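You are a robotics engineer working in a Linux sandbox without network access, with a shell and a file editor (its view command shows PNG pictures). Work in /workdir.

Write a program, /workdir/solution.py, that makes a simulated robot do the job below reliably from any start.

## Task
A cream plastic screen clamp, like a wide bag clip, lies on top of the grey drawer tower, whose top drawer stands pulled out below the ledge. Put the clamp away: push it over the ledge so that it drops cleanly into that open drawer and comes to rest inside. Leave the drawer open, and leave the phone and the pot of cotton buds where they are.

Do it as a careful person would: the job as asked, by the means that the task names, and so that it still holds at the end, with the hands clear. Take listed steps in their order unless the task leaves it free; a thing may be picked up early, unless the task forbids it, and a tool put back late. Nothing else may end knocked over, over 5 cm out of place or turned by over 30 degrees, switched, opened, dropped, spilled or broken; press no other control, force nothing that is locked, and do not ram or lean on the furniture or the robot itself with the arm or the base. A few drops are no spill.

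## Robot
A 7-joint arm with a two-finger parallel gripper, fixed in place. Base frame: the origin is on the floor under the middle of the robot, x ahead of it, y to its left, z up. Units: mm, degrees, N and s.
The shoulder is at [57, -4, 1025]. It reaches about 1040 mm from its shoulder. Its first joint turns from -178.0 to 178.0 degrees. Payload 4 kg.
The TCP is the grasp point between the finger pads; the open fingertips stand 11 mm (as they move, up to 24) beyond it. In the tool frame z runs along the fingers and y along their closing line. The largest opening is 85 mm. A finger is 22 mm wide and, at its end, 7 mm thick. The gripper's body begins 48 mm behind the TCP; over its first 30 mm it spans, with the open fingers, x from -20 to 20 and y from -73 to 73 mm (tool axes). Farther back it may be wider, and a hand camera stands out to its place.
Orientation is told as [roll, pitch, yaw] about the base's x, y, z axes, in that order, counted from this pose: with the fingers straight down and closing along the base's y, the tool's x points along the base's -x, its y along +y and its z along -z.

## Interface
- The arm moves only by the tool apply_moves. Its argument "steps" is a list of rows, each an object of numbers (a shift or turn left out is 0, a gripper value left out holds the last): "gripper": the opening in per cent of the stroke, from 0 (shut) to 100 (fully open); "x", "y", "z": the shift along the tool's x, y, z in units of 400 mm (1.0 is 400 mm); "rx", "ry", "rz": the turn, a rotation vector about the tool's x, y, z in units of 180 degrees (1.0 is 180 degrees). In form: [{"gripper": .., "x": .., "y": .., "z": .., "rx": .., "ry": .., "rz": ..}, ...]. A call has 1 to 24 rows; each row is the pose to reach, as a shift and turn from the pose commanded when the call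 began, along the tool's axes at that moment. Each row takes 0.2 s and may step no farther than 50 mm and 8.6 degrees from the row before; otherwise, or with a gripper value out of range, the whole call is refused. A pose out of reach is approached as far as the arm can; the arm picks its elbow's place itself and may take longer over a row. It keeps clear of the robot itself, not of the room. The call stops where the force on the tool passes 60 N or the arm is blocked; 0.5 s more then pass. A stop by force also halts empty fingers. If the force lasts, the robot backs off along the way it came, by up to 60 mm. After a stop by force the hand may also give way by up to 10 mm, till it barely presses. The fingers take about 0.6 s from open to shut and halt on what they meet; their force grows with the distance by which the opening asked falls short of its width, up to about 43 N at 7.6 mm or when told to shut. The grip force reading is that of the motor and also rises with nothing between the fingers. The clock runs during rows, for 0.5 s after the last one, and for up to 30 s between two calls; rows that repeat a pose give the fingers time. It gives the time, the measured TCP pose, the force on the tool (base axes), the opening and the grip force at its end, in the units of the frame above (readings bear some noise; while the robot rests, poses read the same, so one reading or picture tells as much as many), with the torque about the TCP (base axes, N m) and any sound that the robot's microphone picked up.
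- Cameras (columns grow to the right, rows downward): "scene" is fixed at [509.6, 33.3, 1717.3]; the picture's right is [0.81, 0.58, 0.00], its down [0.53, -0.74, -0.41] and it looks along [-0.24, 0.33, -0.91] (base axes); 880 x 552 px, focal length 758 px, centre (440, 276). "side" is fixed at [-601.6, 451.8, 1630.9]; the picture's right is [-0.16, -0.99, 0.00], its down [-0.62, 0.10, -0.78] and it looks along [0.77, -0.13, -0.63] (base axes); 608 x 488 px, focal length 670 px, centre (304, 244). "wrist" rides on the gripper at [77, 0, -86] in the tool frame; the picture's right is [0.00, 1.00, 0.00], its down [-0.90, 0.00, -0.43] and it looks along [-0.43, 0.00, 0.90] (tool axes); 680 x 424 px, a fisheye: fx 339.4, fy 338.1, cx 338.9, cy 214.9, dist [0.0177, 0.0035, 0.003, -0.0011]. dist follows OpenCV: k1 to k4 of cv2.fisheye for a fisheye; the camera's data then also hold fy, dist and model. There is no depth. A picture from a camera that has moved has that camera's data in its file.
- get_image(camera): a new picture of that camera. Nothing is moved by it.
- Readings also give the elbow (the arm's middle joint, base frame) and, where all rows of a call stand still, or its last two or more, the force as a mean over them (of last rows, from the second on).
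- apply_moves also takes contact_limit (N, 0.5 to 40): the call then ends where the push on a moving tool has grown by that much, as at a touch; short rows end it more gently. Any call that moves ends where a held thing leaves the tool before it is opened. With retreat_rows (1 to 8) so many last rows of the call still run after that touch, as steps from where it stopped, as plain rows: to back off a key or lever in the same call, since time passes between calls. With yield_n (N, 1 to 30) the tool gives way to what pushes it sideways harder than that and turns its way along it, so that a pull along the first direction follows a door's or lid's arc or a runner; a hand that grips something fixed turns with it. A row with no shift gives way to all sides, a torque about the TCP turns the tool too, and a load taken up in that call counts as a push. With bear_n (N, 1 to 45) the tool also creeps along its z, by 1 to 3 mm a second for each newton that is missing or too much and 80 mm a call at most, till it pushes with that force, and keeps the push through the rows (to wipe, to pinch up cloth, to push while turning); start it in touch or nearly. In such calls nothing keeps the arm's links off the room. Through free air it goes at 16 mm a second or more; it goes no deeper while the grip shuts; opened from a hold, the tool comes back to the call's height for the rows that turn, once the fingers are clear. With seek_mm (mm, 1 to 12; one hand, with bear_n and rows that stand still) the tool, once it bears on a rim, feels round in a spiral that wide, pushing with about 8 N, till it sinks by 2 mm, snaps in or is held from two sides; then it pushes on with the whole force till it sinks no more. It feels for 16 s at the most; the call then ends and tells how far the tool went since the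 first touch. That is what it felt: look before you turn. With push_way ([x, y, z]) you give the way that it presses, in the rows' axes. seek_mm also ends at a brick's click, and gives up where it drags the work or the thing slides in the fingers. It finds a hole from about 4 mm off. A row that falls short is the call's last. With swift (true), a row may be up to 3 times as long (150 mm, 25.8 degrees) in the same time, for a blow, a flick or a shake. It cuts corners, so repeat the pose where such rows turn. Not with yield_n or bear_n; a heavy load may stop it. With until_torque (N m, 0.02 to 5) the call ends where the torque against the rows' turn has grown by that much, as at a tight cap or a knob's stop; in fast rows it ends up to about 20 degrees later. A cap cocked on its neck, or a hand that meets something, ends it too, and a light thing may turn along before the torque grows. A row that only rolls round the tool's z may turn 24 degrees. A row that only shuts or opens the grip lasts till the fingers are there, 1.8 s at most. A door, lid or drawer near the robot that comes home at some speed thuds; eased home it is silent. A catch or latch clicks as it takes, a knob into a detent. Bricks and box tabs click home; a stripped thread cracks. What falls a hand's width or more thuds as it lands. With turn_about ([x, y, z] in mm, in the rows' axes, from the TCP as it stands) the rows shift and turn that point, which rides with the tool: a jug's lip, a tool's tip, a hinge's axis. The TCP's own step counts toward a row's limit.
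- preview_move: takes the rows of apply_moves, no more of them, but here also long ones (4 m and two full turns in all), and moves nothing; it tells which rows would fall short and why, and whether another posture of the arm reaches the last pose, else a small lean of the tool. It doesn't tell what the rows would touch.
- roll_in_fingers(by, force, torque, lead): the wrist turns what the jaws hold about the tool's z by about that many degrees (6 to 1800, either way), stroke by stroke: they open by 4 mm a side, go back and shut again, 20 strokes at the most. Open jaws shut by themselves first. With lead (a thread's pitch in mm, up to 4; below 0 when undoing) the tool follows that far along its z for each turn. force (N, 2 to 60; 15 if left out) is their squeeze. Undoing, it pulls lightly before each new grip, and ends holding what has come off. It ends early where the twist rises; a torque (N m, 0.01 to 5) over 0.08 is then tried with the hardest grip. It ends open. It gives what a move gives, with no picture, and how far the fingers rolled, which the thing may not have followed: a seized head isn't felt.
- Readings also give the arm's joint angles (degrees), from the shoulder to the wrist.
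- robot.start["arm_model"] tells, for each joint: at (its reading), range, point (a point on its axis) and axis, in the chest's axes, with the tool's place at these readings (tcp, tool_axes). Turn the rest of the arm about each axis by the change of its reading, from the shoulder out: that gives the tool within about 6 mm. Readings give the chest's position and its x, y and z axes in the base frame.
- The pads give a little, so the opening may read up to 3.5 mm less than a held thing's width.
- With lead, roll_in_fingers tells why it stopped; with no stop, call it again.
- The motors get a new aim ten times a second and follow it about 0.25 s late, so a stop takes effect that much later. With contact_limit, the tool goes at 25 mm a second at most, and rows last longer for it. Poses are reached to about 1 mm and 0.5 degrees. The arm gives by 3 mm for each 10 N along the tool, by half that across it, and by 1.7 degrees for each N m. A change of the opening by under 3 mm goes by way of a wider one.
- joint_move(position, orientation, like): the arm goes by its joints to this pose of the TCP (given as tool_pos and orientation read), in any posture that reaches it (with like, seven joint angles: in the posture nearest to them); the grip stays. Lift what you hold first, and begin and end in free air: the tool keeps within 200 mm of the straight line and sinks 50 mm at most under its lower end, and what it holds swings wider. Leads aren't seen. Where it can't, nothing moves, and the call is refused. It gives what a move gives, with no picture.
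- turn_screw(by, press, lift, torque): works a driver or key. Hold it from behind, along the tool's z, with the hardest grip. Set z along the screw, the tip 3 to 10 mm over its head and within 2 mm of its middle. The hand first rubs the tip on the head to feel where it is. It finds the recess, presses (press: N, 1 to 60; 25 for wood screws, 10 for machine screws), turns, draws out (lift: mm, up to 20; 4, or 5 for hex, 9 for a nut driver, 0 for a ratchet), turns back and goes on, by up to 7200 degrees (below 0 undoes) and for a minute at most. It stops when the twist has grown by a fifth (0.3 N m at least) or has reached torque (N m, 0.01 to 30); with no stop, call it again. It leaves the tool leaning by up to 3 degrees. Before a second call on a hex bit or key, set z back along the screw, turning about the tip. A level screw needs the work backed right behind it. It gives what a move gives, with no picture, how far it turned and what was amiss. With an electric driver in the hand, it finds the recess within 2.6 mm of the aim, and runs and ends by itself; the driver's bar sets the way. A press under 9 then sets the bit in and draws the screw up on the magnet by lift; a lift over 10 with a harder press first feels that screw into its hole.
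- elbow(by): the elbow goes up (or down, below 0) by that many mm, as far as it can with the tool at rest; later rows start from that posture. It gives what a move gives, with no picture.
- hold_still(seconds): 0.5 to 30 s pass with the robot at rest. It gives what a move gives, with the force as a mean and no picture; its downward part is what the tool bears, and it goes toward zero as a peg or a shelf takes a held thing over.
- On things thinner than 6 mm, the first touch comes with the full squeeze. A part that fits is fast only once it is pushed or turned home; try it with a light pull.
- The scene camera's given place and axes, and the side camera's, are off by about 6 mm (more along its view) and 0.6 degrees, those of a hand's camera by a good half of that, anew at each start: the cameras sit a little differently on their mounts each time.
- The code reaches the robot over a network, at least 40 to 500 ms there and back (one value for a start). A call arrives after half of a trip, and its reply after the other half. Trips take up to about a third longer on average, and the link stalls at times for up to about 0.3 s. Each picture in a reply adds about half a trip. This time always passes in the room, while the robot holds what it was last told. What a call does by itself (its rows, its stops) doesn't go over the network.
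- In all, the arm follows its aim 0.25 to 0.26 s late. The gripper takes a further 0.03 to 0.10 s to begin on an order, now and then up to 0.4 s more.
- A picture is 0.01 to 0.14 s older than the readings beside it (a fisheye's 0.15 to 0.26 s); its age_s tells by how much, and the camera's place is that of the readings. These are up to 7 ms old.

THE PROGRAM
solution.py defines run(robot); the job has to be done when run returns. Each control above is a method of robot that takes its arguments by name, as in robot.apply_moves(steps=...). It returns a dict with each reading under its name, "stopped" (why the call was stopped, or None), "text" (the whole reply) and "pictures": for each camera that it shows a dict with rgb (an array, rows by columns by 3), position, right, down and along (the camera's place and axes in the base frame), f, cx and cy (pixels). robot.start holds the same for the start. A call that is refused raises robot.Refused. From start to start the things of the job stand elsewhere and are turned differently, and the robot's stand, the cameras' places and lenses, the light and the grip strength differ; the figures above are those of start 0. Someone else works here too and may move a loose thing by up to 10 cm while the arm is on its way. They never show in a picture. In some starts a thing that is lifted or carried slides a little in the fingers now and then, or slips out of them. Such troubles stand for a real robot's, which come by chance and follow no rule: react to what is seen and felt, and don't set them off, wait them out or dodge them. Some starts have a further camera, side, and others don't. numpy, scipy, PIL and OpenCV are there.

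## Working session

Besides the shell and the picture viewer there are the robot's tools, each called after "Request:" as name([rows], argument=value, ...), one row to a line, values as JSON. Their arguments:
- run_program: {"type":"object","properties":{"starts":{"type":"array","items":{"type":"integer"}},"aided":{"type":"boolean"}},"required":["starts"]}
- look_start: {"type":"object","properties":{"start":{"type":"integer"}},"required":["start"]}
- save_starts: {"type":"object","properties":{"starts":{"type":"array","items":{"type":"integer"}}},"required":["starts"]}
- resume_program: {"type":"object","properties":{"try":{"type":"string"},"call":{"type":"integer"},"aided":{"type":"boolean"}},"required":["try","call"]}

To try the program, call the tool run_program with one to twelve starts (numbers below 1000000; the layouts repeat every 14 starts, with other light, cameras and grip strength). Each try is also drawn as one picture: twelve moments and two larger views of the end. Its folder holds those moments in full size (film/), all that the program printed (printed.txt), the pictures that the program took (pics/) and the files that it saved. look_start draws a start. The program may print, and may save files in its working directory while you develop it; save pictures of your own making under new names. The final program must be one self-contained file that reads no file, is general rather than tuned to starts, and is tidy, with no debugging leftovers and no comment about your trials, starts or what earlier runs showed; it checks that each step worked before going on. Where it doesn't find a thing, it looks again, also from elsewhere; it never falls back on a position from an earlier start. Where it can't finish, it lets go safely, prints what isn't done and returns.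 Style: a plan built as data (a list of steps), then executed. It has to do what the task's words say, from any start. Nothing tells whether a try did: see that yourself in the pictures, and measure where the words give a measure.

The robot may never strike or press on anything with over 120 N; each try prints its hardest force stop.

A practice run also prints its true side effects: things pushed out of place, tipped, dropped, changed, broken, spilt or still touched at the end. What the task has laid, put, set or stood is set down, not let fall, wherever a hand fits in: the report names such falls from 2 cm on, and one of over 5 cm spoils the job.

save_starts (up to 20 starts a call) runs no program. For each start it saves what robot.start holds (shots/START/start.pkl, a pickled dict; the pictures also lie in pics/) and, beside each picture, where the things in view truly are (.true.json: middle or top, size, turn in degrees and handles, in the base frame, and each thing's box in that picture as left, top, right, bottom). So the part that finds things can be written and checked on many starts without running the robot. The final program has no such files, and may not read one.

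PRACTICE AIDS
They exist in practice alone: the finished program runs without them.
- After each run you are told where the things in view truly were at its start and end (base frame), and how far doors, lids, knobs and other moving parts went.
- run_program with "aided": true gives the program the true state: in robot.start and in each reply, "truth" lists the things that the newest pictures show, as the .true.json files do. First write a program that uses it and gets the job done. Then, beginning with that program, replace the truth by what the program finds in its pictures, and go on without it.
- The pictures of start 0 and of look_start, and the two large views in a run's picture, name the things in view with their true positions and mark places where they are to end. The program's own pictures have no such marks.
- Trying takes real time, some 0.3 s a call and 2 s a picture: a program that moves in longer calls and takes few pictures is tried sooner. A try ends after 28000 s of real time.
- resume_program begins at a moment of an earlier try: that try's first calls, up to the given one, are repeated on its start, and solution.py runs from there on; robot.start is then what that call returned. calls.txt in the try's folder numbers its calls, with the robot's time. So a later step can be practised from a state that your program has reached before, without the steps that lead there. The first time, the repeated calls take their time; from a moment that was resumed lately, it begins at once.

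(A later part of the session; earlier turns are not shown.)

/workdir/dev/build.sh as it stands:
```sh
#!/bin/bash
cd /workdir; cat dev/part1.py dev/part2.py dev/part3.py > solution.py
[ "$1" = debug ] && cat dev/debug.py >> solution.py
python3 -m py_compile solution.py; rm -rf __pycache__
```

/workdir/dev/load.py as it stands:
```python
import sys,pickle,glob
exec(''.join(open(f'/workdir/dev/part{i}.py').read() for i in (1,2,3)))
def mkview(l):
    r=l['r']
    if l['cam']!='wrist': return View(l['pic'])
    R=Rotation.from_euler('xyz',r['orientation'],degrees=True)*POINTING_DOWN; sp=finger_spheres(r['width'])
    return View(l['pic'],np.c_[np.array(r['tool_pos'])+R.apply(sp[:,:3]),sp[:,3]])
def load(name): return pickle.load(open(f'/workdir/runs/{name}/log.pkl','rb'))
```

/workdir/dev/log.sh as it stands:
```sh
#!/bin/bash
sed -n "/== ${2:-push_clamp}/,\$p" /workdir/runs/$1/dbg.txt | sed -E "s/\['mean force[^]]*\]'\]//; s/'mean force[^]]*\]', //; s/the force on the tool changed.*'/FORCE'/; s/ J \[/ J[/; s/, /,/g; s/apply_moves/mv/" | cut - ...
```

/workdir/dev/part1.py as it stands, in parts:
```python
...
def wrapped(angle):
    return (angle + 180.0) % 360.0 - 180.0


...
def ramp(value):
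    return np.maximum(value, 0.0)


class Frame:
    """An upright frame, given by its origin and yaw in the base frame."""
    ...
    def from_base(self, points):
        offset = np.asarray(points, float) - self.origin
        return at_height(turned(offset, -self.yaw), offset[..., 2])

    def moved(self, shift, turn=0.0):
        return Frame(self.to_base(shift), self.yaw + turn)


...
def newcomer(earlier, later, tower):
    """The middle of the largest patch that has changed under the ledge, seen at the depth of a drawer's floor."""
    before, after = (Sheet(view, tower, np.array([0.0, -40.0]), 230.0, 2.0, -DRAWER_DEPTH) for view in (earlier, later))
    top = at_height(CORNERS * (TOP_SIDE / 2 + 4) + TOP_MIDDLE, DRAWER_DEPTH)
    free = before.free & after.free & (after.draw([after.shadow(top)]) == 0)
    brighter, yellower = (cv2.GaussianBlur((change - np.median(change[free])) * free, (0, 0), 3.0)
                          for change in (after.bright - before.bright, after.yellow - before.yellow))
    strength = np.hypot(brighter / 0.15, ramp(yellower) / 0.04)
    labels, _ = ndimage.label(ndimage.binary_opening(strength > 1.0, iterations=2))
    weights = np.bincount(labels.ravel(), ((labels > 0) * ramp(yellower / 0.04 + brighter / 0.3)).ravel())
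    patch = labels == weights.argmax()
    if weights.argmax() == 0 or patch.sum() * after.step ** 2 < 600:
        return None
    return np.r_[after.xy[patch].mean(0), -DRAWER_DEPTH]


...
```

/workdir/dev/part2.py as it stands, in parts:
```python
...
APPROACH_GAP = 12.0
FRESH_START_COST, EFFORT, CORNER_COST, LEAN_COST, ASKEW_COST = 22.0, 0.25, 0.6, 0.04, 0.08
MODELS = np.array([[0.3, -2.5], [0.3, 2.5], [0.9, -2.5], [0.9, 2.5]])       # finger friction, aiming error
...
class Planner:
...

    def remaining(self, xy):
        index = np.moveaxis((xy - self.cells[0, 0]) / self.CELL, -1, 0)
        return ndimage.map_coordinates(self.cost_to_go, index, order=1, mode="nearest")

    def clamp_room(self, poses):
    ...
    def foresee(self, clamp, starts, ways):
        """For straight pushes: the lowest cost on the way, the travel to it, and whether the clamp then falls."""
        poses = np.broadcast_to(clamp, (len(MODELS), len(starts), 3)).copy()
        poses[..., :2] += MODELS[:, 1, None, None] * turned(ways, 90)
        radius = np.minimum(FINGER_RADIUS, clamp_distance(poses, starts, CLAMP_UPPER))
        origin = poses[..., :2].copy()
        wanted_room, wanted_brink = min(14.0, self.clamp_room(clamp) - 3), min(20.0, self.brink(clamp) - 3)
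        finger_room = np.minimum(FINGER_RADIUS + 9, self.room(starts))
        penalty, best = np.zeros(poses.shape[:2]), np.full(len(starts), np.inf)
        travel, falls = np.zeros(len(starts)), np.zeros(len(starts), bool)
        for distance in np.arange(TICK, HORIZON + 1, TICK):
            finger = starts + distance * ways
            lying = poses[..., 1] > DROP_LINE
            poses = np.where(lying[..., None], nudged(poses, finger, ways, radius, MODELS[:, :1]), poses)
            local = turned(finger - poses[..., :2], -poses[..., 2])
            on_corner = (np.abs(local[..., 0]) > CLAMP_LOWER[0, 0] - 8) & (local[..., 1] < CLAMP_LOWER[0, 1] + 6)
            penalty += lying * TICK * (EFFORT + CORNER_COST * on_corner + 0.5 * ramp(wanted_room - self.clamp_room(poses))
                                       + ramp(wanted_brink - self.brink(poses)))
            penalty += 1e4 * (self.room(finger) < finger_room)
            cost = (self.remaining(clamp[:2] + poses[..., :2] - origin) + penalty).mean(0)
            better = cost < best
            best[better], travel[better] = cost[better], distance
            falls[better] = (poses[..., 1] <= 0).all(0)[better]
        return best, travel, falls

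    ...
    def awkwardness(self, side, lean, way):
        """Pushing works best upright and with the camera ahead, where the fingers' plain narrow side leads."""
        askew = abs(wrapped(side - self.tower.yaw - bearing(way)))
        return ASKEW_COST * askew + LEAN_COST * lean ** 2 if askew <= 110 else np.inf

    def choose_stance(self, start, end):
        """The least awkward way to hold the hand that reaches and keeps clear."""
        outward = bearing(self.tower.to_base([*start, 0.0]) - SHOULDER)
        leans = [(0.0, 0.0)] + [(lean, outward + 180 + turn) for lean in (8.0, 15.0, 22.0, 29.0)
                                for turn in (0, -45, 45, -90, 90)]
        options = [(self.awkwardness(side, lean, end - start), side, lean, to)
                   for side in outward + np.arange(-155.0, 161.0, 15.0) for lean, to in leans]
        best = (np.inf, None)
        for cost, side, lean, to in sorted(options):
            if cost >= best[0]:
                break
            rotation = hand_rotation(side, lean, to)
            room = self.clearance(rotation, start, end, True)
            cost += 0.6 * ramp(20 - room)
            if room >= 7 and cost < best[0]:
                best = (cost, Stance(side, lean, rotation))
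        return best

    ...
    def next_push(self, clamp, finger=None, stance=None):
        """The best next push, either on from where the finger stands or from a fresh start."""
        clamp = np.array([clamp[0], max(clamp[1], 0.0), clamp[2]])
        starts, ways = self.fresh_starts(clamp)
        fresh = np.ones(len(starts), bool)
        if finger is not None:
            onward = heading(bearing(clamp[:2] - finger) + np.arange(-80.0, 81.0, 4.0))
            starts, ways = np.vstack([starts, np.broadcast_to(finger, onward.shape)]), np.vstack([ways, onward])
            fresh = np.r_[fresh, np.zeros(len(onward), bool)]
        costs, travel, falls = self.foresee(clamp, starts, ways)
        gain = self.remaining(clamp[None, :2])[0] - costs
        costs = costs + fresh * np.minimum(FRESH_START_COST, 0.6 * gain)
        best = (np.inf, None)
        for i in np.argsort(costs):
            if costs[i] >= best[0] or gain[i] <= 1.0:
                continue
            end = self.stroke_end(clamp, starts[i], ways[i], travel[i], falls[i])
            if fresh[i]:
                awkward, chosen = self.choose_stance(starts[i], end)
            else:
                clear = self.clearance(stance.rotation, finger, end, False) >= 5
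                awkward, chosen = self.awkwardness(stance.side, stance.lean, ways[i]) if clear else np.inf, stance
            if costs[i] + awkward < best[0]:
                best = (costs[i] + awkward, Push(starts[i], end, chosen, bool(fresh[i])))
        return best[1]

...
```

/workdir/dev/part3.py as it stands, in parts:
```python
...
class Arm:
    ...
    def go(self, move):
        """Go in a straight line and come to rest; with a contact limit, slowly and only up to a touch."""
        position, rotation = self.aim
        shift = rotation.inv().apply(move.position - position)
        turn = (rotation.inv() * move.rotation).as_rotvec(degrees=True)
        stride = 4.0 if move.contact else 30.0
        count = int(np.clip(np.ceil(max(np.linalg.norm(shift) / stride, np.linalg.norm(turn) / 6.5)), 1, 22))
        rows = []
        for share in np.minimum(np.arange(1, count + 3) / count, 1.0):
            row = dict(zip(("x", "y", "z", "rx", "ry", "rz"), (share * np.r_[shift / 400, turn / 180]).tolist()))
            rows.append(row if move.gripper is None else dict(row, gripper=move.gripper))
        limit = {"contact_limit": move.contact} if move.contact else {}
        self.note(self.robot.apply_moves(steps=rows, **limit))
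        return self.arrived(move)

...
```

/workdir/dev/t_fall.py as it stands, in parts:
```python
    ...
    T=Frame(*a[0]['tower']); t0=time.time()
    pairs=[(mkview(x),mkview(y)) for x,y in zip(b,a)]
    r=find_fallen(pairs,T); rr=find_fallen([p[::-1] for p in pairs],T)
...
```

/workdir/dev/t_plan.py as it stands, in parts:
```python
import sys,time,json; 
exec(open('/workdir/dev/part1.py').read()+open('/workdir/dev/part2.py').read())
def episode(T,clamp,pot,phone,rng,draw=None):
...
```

```bash
cd /workdir && python3 dev/sum.py 008 | cut -c1-260; python3 dev/t_fall.py 008; dev/log.sh 008_start3 | grep -v ' h1[12]\| h[45][0-9]\.' | cut -c1-150
```

```text
## 008_start0 | drawer ((0.61649877), (200.0)) felt 2.3 880.0 check [-28.9, -64.3, -195.5] top ['0.47', '0.44']
  maxerr [4.7, 2.8, 1.6] pushes 10 fresh ['15.0', '0.0'] last ['[-9.0, 24.0, 80.0]']
  min found 0.74/0.91 missed [('20', '0.08/0.87')]
    apply_moves 90.7 [305.7, 363.9, 906.6] h2.6 ['heard: thud']
## 008_start1 | drawer ((0.56369406), (200.0)) felt -10.0 879.9 check [102.4, -107.9, -197.5] top ['0.43', '0.44']
  maxerr [5.5, 6.4, 2.4] pushes 8 fresh ['8.0'] last ['[67.0, 11.0, 18.0]']
  min found 0.07/0.68 missed [('16', '0.06/1.00')]
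    apply_moves 74.0 [392.1, 271.5, 908.5] h2.9 ['heard: thud']
## 008_start11 | drawer ((0.5411772), (200.0)) felt -2.2 879.7 check [42.3, -36.0, -209.7] top ['0.45', '0.42']
  maxerr [3.3, 1.7, 1.7] pushes 12 fresh ['8.0', '15.0', '8.0', '0.0'] last ['[68.0, 10.0, 200.0]']
  min found 0.05/1.00 missed [('25', '0.34/0.33')]
    apply_moves 116.7 [448.1, 377.1, 905.7] h1.6 ['heard: thud, thud']
## 008_start3 | drawer ((0.53197277), (200.0)) felt -4.4 880.1 check [55.4, -28.9, -211.9] top ['0.48', '0.45']
  maxerr [8.9, 8.5, 5.2] pushes 12 fresh ['0.0', '0.0', '8.0', '0.0', '0.0'] last ['[49.0, 26.0, 104.0]']
  min found 0.59/0.68 missed [('27', '0.09/0.88')]
    apply_moves 152.5 [374.5, 368.2, 907.0] h2.9 ['heard: thud']
## 008_start5 | drawer ((0.5637404), (200.0)) felt 4.0 879.9 check None check None top ['0.41', '0.43']
  maxerr [3.1, 2.3, 1.3] pushes 9 fresh ['15.0', '8.0'] last ['[60.0, 13.0, 272.0]']
  min found 0.41/0.28 missed [('19', '0.06/1.00')]
    apply_moves 83.0 [457.7, 352.2, 908.4] h2.8 ['heard: thud']
## 008_start6 | drawer ((0.5357575), (200.0)) felt 3.1 879.7 check [-28.2, -69.0, -206.5] top ['0.51', '0.45']
  maxerr [2.7, 1.8, 1.1] pushes 5 fresh ['0.0'] last ['[66.0, 17.0, 224.0]']
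  min found 0.05/1.00 missed [('13', '0.06/0.85')]
    apply_moves 73.2 [387.9, 353.4, 906.3] h2.2 ['heard: thud']
## 008_start7 | drawer ((0.5425343), (200.0)) felt -4.9 879.8 check [2.7, -64.6, -195.3] top ['0.48', '0.47']
  maxerr [2.5, 1.2, 3.4] pushes 8 fresh ['0.0'] last ['[44.0, 20.0, 244.0]']
  min found 0.40/0.16 missed [('16', '0.07/1.00')]
    apply_moves 77.2 [326.5, 356.6, 906.2] h2.1 ['heard: thud']
## 008_start8 | drawer ((0.5734959), (200.0)) felt -1.0 880.1 check [93.5, -91.4, -207.0] top ['0.5', '0.45']
  maxerr [2.1, 1.8, 0.2] pushes 3 fresh ['0.0'] last ['[66.0, 28.0, 198.0]']
  min found 0.32/0.32 missed [('11', '0.07/1.00')]
    apply_moves 70.3 [438.8, 303.2, 907.0] h3.0 ['heard: thud']
008_start0 [ -29.  -64. -196.] true (array([ -30.,  -65., -189.]), 101) reverse [  25.12684322 -160.93783243 -173.40638969] 0.2s
008_start1 [ 102. -108. -197.] true (array([  97., -105., -205.]), 37) reverse None 0.2s
008_start11 [  42.  -36. -210.] true (array([  45.,  -35., -206.]), 143) reverse None 0.2s
008_start3 [  55.  -29. -212.] true (array([  58.,  -30., -209.]), 143) reverse None 0.2s
008_start5 None true (array([  22.,  -65., -186.]), 145) reverse [  26.72717593 -174.26220438 -331.04897115] 0.2s
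008_start6 [ -28.  -69. -207.] true (array([ -27.,  -74., -205.]), 0) reverse None 0.2s
008_start7 [   3.  -65. -195.] true (array([  -2.,  -60., -202.]), 149) reverse [  33.22518536 -174.28335803 -341.02607953] 0.2s
008_start8 [  93.  -91. -207.] true (array([  91.,  -85., -205.]), 143) reverse None 0.2s
== push_clamp
push ([156.0,144.9],[123.1,125.9],'side',196.9,'lean',0.0,'fresh')
obs 7 clamp [120.0,112.0,90.0] err [-2.9,-5.8,-1.2] tilt 0 pot [98.0,245.0,0.0] phone [-59.0,133.0,14.0]  0.83/0.64 0.92/0.65 0.85/1.00
obs 8 clamp [120.0,112.0,90.0] err [-2.9,-5.8,-1.2] tilt 0 pot [98.0,245.0,0.0] phone [-59.0,133.0,14.0]  0.82/0.64 0.92/0.65 0.85/1.00
push ([163.0,136.8],[130.1,117.8],'side',166.1,'lean',0.0,'fresh')
obs 9 clamp [117.0,114.0,90.0] err [-5.9,-3.8,-1.2] tilt 0 pot [101.0,243.0,0.0] phone [-59.0,133.0,14.0]  0.84/1.00 0.20/1.00 0.84/1.00
obs 10 clamp [118.0,114.0,92.0] err [-4.9,-3.8,0.8] tilt 0 pot [101.0,243.0,0.0] phone [-59.0,133.0,14.0]  0.25/0.85 0.82/1.00
    mv 57.9 [562.1,368.9,905.5] h1.4 F [0.5,0.1,0.5] J[36,49,0,55,0,75,130] 
obs 11 clamp [117.0,114.0,92.0] err [-5.9,-3.8,0.8] tilt 0 pot [101.0,243.0,0.0] phone [-59.0,133.0,14.0]  0.73/0.37 0.75/1.00
push ([162.7,136.2],[125.4,118.1],'side',166.1,'lean',0.0,'')
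    mv 62.9 [523.1,382.8,905.6] h1.5 F [1.0,-0.6,4.4] J[39,46,0,62,0,71,126] 
obs 12 clamp [92.0,106.0,98.0] err [-5.4,-3.7,1.8] tilt 0 pot [101.0,243.0,0.0] phone [-59.0,133.0,14.0]  0.57/0.42 0.74/0.93
push ([125.3,118.3],[100.2,102.4],'side',166.1,'lean',0.0,'')
    mv 66.4 [516.3,384.8,904.1] h-0.0 F [-0.2,0.0,0.0] J[39,46,0,63,0,71,126] ['stopped in row 4: FORCE']
obs 13 clamp [83.0,102.0,98.0] err [-4.5,-3.5,0.8] tilt 0 pot [101.0,243.0,0.0] phone [-59.0,133.0,14.0]  0.33/0.72 0.76/0.97
push ([80.1,176.3],[86.5,139.9],'side',-111.2,'lean',8.0,'fresh')
    mv 75.8 [393.9,429.1,1034.3] h130.2 F [-0.6,0.7,-0.2] J[66,34,28,63,-15,85,-13] 
obs 14 clamp [90.0,100.0,96.0] err [2.5,-5.5,-1.2] tilt 0 pot [101.0,243.0,0.0] phone [-50.0,129.0,14.0]  0.84/0.51 0.88/1.00 0.89/0.73
obs 15 clamp [91.0,100.0,98.0] err [3.5,-5.5,0.8] tilt 0 pot [101.0,243.0,0.0] phone [-50.0,129.0,14.0]  0.77/1.00 0.89/0.72
    mv 89.4 [532.9,454.6,909.3] h3.6 F [-0.5,0.2,-0.1] J[65,54,52,61,-44,73,-131] 
obs 16 clamp [89.0,97.0,92.0] err [1.5,-8.5,-5.2] tilt 0 pot [101.0,243.0,0.0] phone [-50.0,129.0,14.0]  0.78/0.72 0.59/0.68
push ([81.4,177.6],[91.5,134.9],'side',-111.2,'lean',8.0,'')
    mv 94.4 [510.8,417.8,909.7] h4.0 F [-0.1,0.4,0.4] J[68,49,53,72,-42,68,-126] 
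obs 17 clamp [94.0,70.0,96.0] err [3.5,-5.8,-0.2] tilt 0 pot [101.0,243.0,0.0] phone [-50.0,129.0,14.0]  0.86/0.62 0.82/0.71
push ([91.9,136.0],[100.7,108.5],'side',-111.2,'lean',8.0,'')
    mv 98.5 [498.6,391.5,909.3] h3.6 F [0.1,-0.1,0.6] J[69,46,53,79,-42,65,-123] 
obs 18 clamp [96.0,44.0,92.0] err [5.4,-4.3,1.8] tilt 0 pot [101.0,243.0,0.0] phone [-50.0,129.0,14.0]  0.82/0.59 0.73/0.70
push ([137.6,84.1],[108.5,59.7],'side',167.8,'lean',0.0,'fresh')
obs 19 clamp [86.0,45.0,90.0] err [-4.6,-3.3,-0.2] tilt 0 pot [101.0,242.0,0.0] phone [-50.0,129.0,14.0]  0.80/1.00 0.90/0.46 0.86/0.83
obs 20 clamp [86.0,45.0,90.0] err [-4.6,-3.3,-0.2] tilt 0 pot [101.0,242.0,0.0] phone [-50.0,129.0,14.0]  0.81/0.36 0.85/0.82
    mv 121.3 [508.2,349.4,908.0] h3.9 F [-0.1,0.5,-0.4] J[36,41,-2,72,2,66,128] 
obs 21 clamp [86.0,45.0,90.0] err [-4.6,-3.3,-0.2] tilt 0 pot [101.0,242.0,0.0] phone [-50.0,129.0,14.0]  0.33/0.72 0.84/0.79
push ([138.6,84.4],[98.6,58.6],'side',167.8,'lean',0.0,'')
    mv 126.5 [464.0,360.2,907.8] h3.7 F [1.4,0.0,3.7] J[39,37,-3,78,2,62,123] 
obs 22 clamp [69.0,36.0,96.0] err [-5.3,-5.0,0.8] tilt 0 pot [101.0,242.0,0.0] phone [-50.0,129.0,14.0]  0.57/0.45 0.78/0.70
push ([99.8,60.6],[75.5,46.3],'side',167.8,'lean',0.0,'')
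    mv 130.8 [438.3,366.7,907.0] h2.9 F [0.5,-0.1,0.0] J[41,36,-4,82,2,61,121] 
obs 23 clamp [45.0,26.0,102.0] err [-5.9,-6.5,-2.2] tilt 0 pot [101.0,242.0,0.0] phone [-50.0,129.0,14.0]  0.93/0.43 0.81/0.66
push ([39.9,100.6],[22.5,2.1],'side',207.6,'lean',0.0,'fresh')
obs 24 clamp [49.0,27.0,104.0] err [-1.9,-5.5,-0.2] tilt 0 pot [101.0,242.0,0.0] phone [-55.0,128.0,14.0]  0.30/1.00 0.89/1.00 0.83/0.71
obs 25 clamp [49.0,26.0,104.0] err [-1.9,-6.5,-0.2] tilt 0 pot [101.0,242.0,0.0] phone [-55.0,128.0,14.0]  0.88/1.00 0.86/0.67
    mv 145.1 [450.8,430.1,908.3] h4.3 F [0.0,0.8,0.1] J[41,44,-12,67,9,69,153] 
obs 26 clamp [49.0,26.0,104.0] err [-1.9,-6.5,-0.2] tilt 0 pot [101.0,242.0,0.0] phone [-54.0,127.0,16.0]  0.81/1.00 0.81/0.67
push ([40.9,100.4],[30.8,0.9],'side',207.6,'lean',0.0,'')
    mv 152.5 [374.5,368.2,907.0] h2.9 F [-0.7,0.9,1.1] J[41,32,-12,90,7,57,151] ['heard: thud']
    mv 158.3 [442.4,426.7,1131.8] h224.6 F [-1.0,0.0,0.0] J[30,32,-5,53,-24,90,100] 
obs 27 clamp None err None tilt 143 pot [101.0,242.0,0.0] phone [-59.0,133.0,14.0]  0.33/1.00 0.91/1.00 0.09/0.88
== check_drawer
    mv 162.5 [331.5,222.0,1136.5] h230.1 F [0.0,-0.4,0.4] J[17,9,-2,84,-22,96,114] 
    mv 165.2 [253.1,300.3,1132.9] h226.5 F [0.1,0.3,0.9] J[27,5,-9,90,-24,88,99] 
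check [55.4,-28.9,-211.9]
```

View /tmp/a.png

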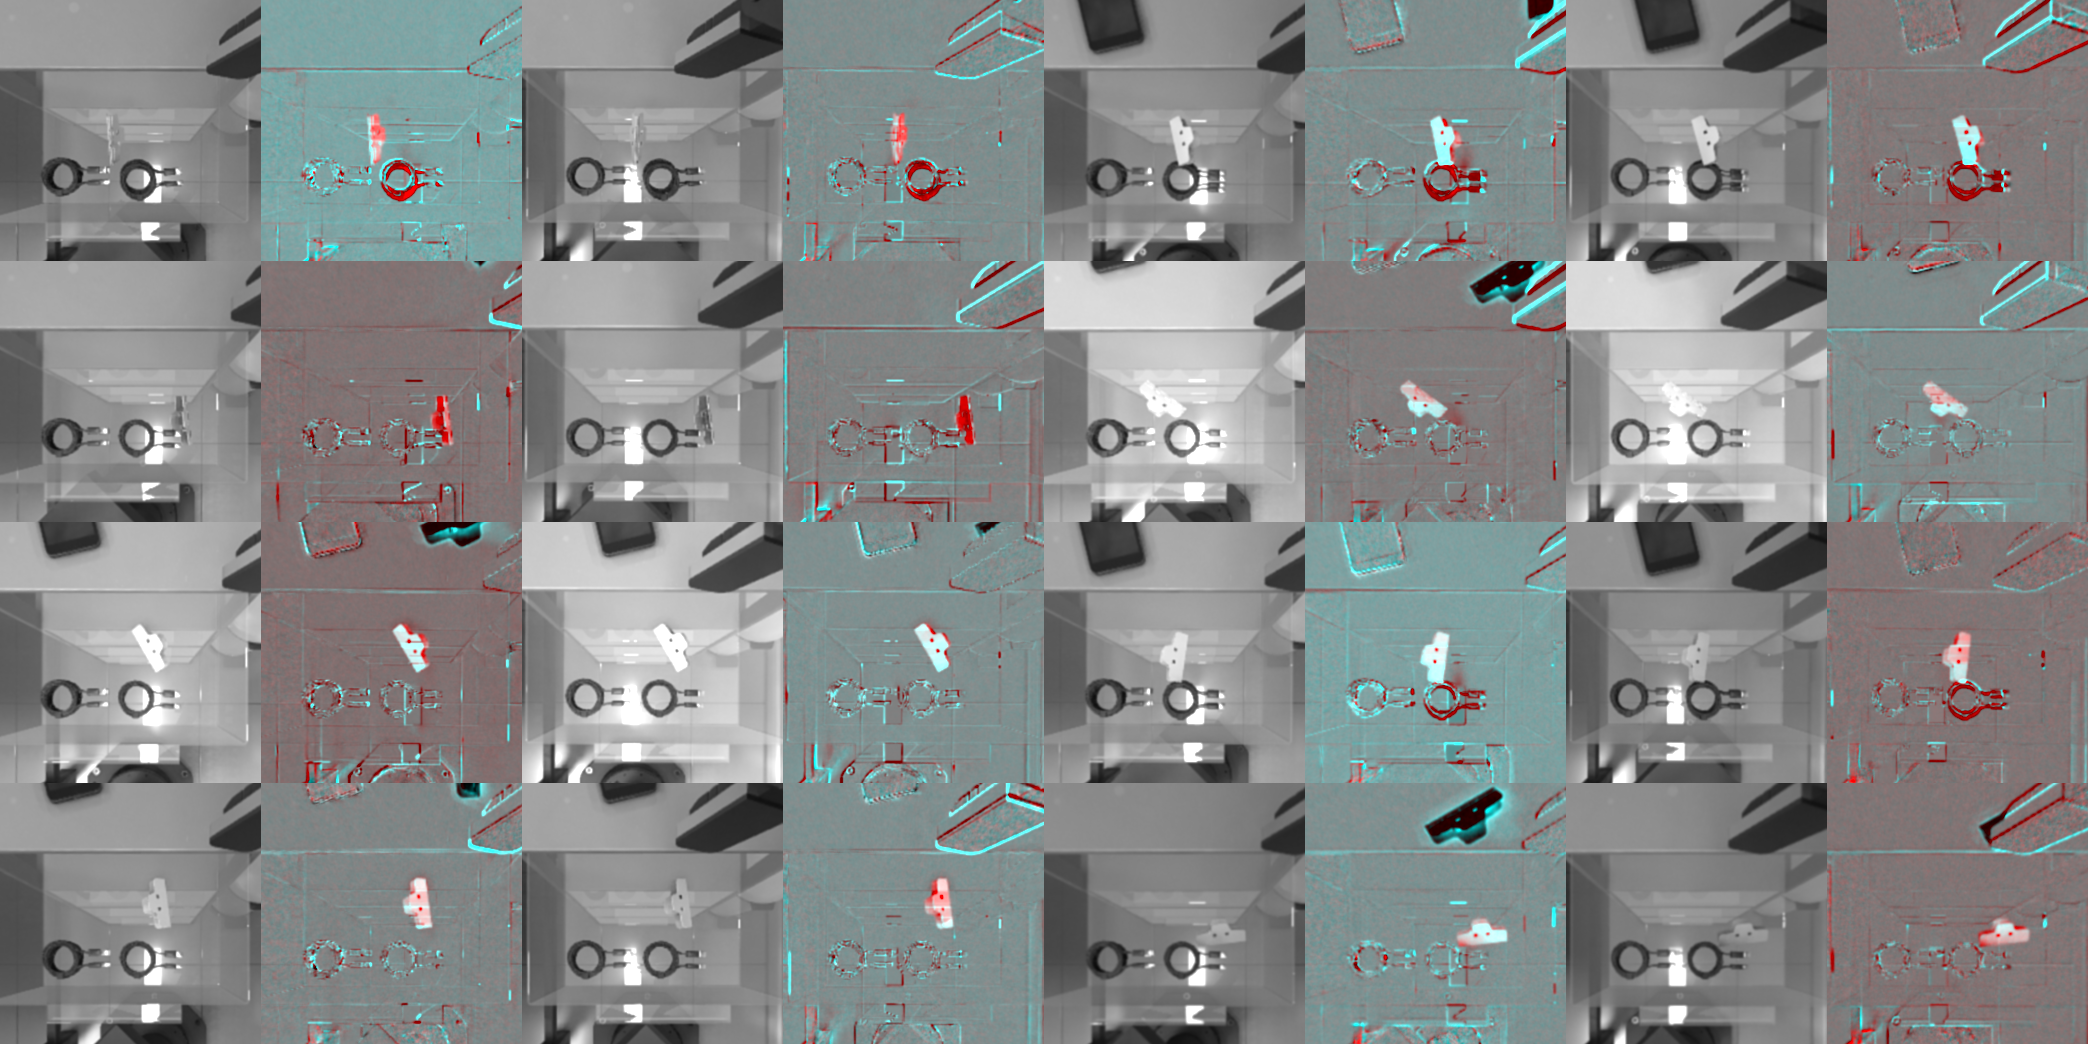

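```bash
cd /workdir && cat > dev/t_cab.py <<'EOF'
exec(open('/workdir/dev/load.py').read())
import os,re
for n in sys.argv[1:]:
  for d in sorted(glob.glob(f'/workdir/runs/{n}*')):
    L=load(os.path.basename(d))
    if not any(l['step']=='check_drawer' for l in L): continue
    D=[t for l in L for t in l['truth'] if 'inside' in t['name']][0]['top']; T=Frame([D[0],D[1],880],-45).moved([0,8,0])
    def cabs(step): return sorted({(*T.from_base(t['centre']).round().tolist(),t.get('yaw')) for l in L if l['step']==step for t in l['truth'] if 'cable' in t['name']})
    b,a=cabs('find_drawer'),cabs('check_drawer')
    last=[re.search(r'clamp (\[.*?\])',l)[1] for l in open(d+'/dbg.txt') if l.startswith('obs') and 'clamp [' in l][-1]
    c=[t for l in L[-2:] for t in l['truth'] if t['name']=='screen clamp']
    print(os.path.basename(d),'last',last,'lands',c and T.from_base(c[0]['centre']).round(),'changed',[x for x in a if not any(np.abs(np.array(x)-y).max()<2.5 for y in b)])
print(b)
EOF
python3 dev/t_cab.py 007 008; python3 -c "import mujoco" 2>&1 | tail -n1
```

```text
007_start11 last [71.0, 5.0, 188.0] lands [  39.  -96. -193.] changed []
007_start2 last [48.0, 31.0, 70.0] lands [ -25.  -21. -208.] changed [(-111.0, -140.0, -180.0, -47.0)]
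007_start6 last [93.0, 15.0, 192.0] lands [  81.  -24. -204.] changed []
008_start0 last [-9.0, 24.0, 80.0] lands [ -33.  -65. -191.] changed [(38.0, -148.0, -194.0, -38.0)]
008_start1 last [67.0, 11.0, 18.0] lands [ 102. -107. -195.] changed []
008_start11 last [68.0, 10.0, 200.0] lands [  49.  -34. -204.] changed []
008_start3 last [49.0, 26.0, 104.0] lands [  51.  -31. -204.] changed []
008_start5 last [60.0, 13.0, 272.0] lands [  23.  -65. -190.] changed [(33.0, -149.0, -194.0, -48.0)]
008_start6 last [66.0, 17.0, 224.0] lands [ -31.  -73. -208.] changed []
008_start7 last [44.0, 20.0, 244.0] lands [   1.  -58. -197.] changed [(35.0, -147.0, -194.0, -45.0)]
008_start8 last [66.0, 28.0, 198.0] lands [  91.  -86. -204.] changed []
[(-110.0, -140.0, -180.0, -44.0), (35.0, -142.0, -194.0, -47.0)]
```

```bash
cd /workdir && python3 - <<'EOF'
p=open('dev/part1.py').read()
p=p.replace('''    brighter, yellower = (''','''    black = np.minimum(before.bright, after.bright) < np.median(after.bright[free]) - 0.6
    free &= ~ndimage.binary_dilation(black, iterations=2)
    brighter, yellower = (''')
open('dev/part1.py','w').write(p)

p=open('dev/part2.py').read()
p=p.replace('''    def remaining(self, xy):
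        index = np.moveaxis((xy - self.cells[0, 0]) / self.CELL, -1, 0)
        return ndimage.map_coordinates(self.cost_to_go, index, order=1, mode="nearest")
''','''    def remaining(self, poses):
        """The cost of the way left, and of turning the clamp broadside, so that it lands close under the ledge."""
        index = np.moveaxis((poses[..., :2] - self.cells[0, 0]) / self.CELL, -1, 0)
        endwise = np.abs(wrapped(2 * poses[..., 2])) / 2
        return ndimage.map_coordinates(self.cost_to_go, index, order=1, mode="nearest") + TURN_COST * ramp(endwise - 25)
''')
p=p.replace("origin = poses[..., :2].copy()","origin = poses.copy()")
p=p.replace("self.remaining(clamp[:2] + poses[..., :2] - origin)","self.remaining(clamp + poses - origin)")
p=p.replace("self.remaining(clamp[None, :2])[0]","self.remaining(clamp[None])[0]")
p=p.replace("FRESH_START_COST, EFFORT, CORNER_COST, LEAN_COST, ASKEW_COST = 22.0, 0.25, 0.6, 0.04, 0.08",
'''FRESH_START_COST = 22.0                 # costs are counted in mm of the clamp's way
EFFORT, CORNER_COST = 0.25, 0.6         # for each mm of a stroke, and more if it meets a sharp corner
TURN_COST, ASKEW_COST, TWIST_COST, LEAN_COST = 1.3, 0.08, 0.03, 0.04''')
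p=p.replace('''        options = [(self.awkwardness(side, lean, end - start), side, lean, to)
                   for side in outward + np.arange(-155.0, 161.0, 15.0) for lean, to in leans]
''','''        options = [(self.awkwardness(outward + twist, lean, end - start) + TWIST_COST * ramp(90 - twist),
                    outward + twist, lean, to) for twist in np.arange(-155.0, 161.0, 15.0) for lean, to in leans]
''')
open('dev/part2.py','w').write(p)

p=open('dev/part3.py').read()
p=p.replace('''        position, rotation = self.aim
        shift = rotation.inv().apply(move.position - position)
''','''        position, rotation = self.aim
        shift = rotation.inv().apply(move.position - (self.position if move.contact else position))
''')
open('dev/part3.py','w').write(p)
EOF
python3 dev/t_fall.py 007 008 | cut -c1-130; python3 dev/t_plan.py 0 1 14 2>&1 | tail -n 16
```

```text
007_start11 None true (array([  35.,  -97., -195.]), 46) reverse None 0.2s
007_start2 [ -22.  -32. -186.] true (array([ -24.,  -23., -203.]), 0) reverse None 0.2s
007_start6 [  83.  -39. -177.] true (array([  85.,  -25., -201.]), 143) reverse [ -618.08351069  -823.86096291 -2907.50614173] 0.2
008_start0 [ -29.  -64. -196.] true (array([ -30.,  -65., -189.]), 101) reverse None 0.2s
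008_start1 [ 103. -108. -202.] true (array([  97., -105., -205.]), 37) reverse None 0.2s
008_start11 [  42.  -36. -210.] true (array([  45.,  -35., -206.]), 143) reverse None 0.2s
008_start3 [  55.  -29. -212.] true (array([  58.,  -30., -209.]), 143) reverse None 0.2s
008_start5 [  20.  -66. -197.] true (array([  22.,  -65., -186.]), 145) reverse None 0.2s
008_start6 [ -28.  -69. -207.] true (array([ -27.,  -74., -205.]), 0) reverse None 0.2s
008_start7 [   2.  -58. -202.] true (array([  -2.,  -60., -202.]), 149) reverse None 0.2s
008_start8 [  93.  -91. -207.] true (array([  91.,  -85., -205.]), 143) reverse None 0.2s
0 [ 20. 194.  80.] ok (9, 2) room 17 brink 84 [-36.  -0.  20.] [22, 0]
1 [158. 127.  46.] ok (7, 2) room 60 brink 37 [45. -0. 25.] [8, 0]
2 [ 91. 118.  66.] ok (7, 1) room 46 brink 85 [ 8. -0. 32.] [15]
3 [117. 117.  91.] ok (6, 1) room 41 brink 53 [ 64.  -0. 197.] [8]
4 [104.  46.  37.] ok (4, 1) room 85 brink 47 [20. -0.  8.] [8]
5 [161. 110. -89.] ok (7, 2) room 29 brink 34 [ 63.  -0. -16.] [15, 8]
6 [119.  65. 212.] ok (5, 1) room 58 brink 54 [  8.  -0. 194.] [0]
7 [143. 128. 222.] ok (7, 2) room 19 brink 52 [ 57.  -1. 186.] [0, 0]
8 [ 64.  39. 210.] ok (2, 1) room 132 brink 54 [ 66.  -0. 195.] [0]
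9 [127. 124.  42.] ok (6, 2) room 60 brink 66 [54. -0. 25.] [8, 0]
10 [89. 91. 53.] ok (5, 1) room 79 brink 78 [ 5. -0. 22.] [8]
11 [115.  87. 206.] ok (4, 2) room 49 brink 31 [ 89.  -0. 199.] [8, 8]
12 [103.  51.   5.] ok (3, 1) room 131 brink 44 [67. -0. 20.] [0]
13 [144.  91.  12.] ok (5, 1) room 70 brink 32 [78. -0. 18.] [0]
Counter({'ok': 14}) [5.5        1.42857143] 0.3s/step
```

View /tmp/a.png

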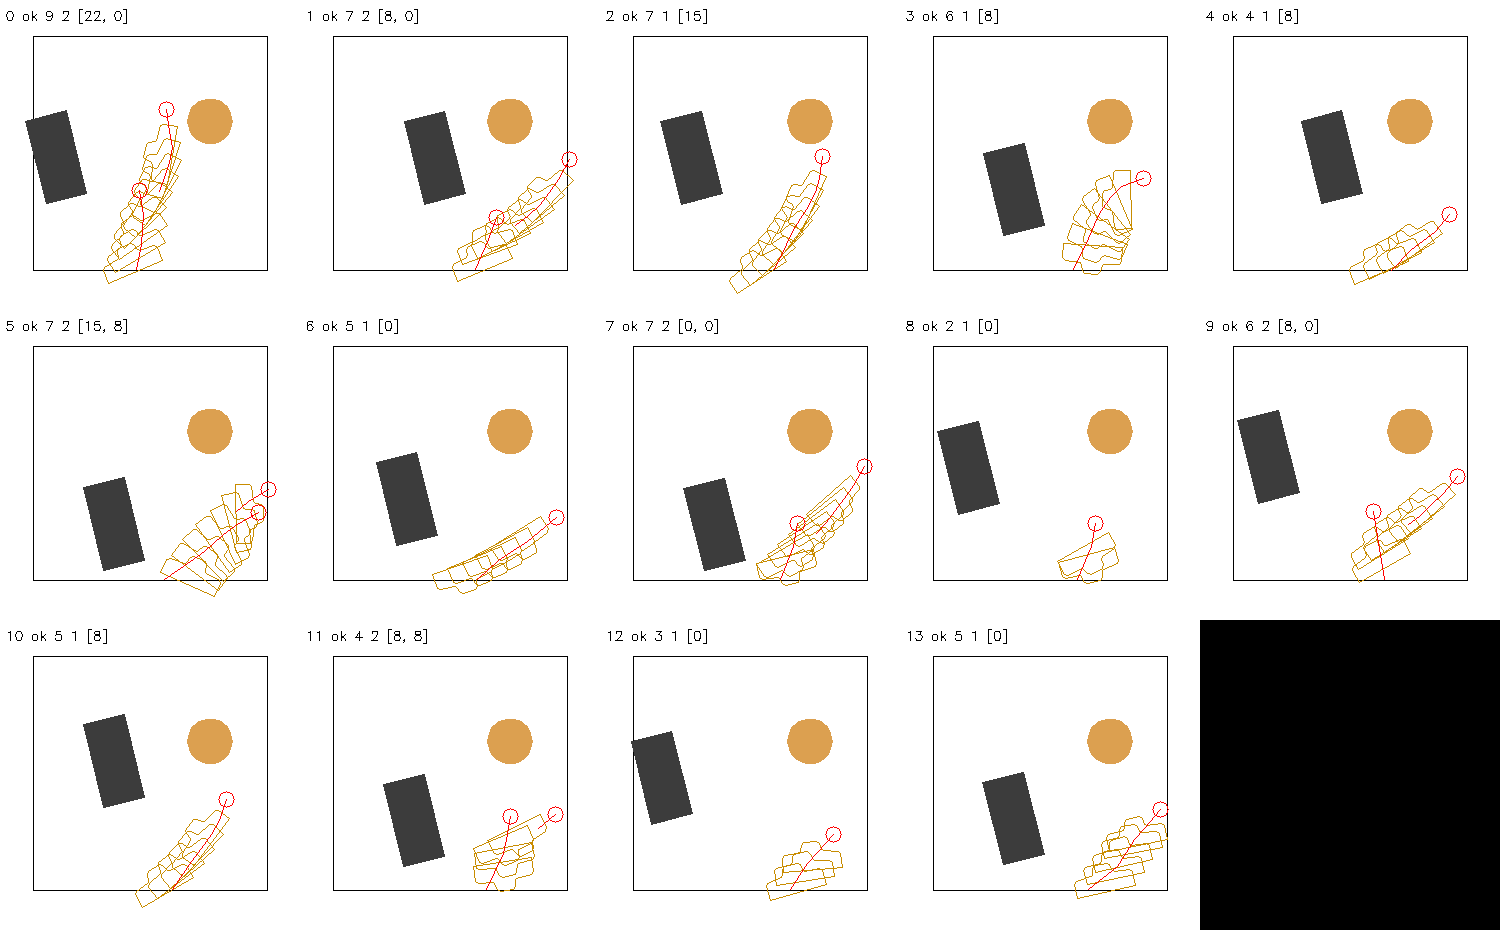

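```bash
cd /workdir && sed -i "s/    pairs=\[(mkview(x),mkview(y)) for x,y in zip(b,a)\]/    if n.startswith('007'): a=a[::-1]\n    pairs=[(mkview(x),mkview(y)) for x,y in zip(b,a)]/" dev/t_fall.py && python3 dev/t_fall.py 007 | cut -c1-130; dev/build.sh debug; (timeout 570 python3 dev/t_plan.py 1 2 200 > /tmp/p2.txt 2>&1 &); timeout 570 python3 dev/t_plan.py 1 3 200 > /tmp/p1.txt 2>&1; sleep 15; cat /tmp/p1.txt /tmp/p2.txt
```

```text
007_start11 [  38.  -96. -204.] true (array([  35.,  -97., -195.]), 46) reverse None 0.2s
007_start2 [ -21.  -29. -195.] true (array([ -24.,  -23., -203.]), 0) reverse None 0.2s
007_start6 [  82.  -29. -208.] true (array([  85.,  -25., -201.]), 143) reverse None 0.2s
33 [  78.  117. -253.] ok (7, 4) room 5 brink 78 [  38.   -0. -207.] [15, 8, 8, 0]
57 [ 91. 146. -42.] ok (10, 4) room 15 brink 67 [ 44.  -0. -16.] [0, 8, 15, 8]
67 [ 34. 114. 253.] ok (7, 4) room 15 brink 55 [ 37.  -0. 196.] [8, 8, 0, 0]
95 [106. 157.  68.] ok (12, 4) room 10 brink 49 [58. -0.  4.] [8, 15, 22, 0]
Counter({'ok': 200}) [5.28  1.445] 0.3s/step
```

```bash
cd /workdir && sleep 20; cat /tmp/p2.txt; pgrep -af t_plan
```

```text
35 [ 82. 182. 166.] ok (9, 4) room 14 brink 69 [ 50.  -0. 173.] [8, 8, 15, 0]
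114 [ 17. 109. -83.] ok (8, 5) room 35 brink 81 [ 39.  -0. -34.] [8, 8, 0, 0, 0]
Counter({'ok': 200}) [5.51  1.475] 0.3s/step
```

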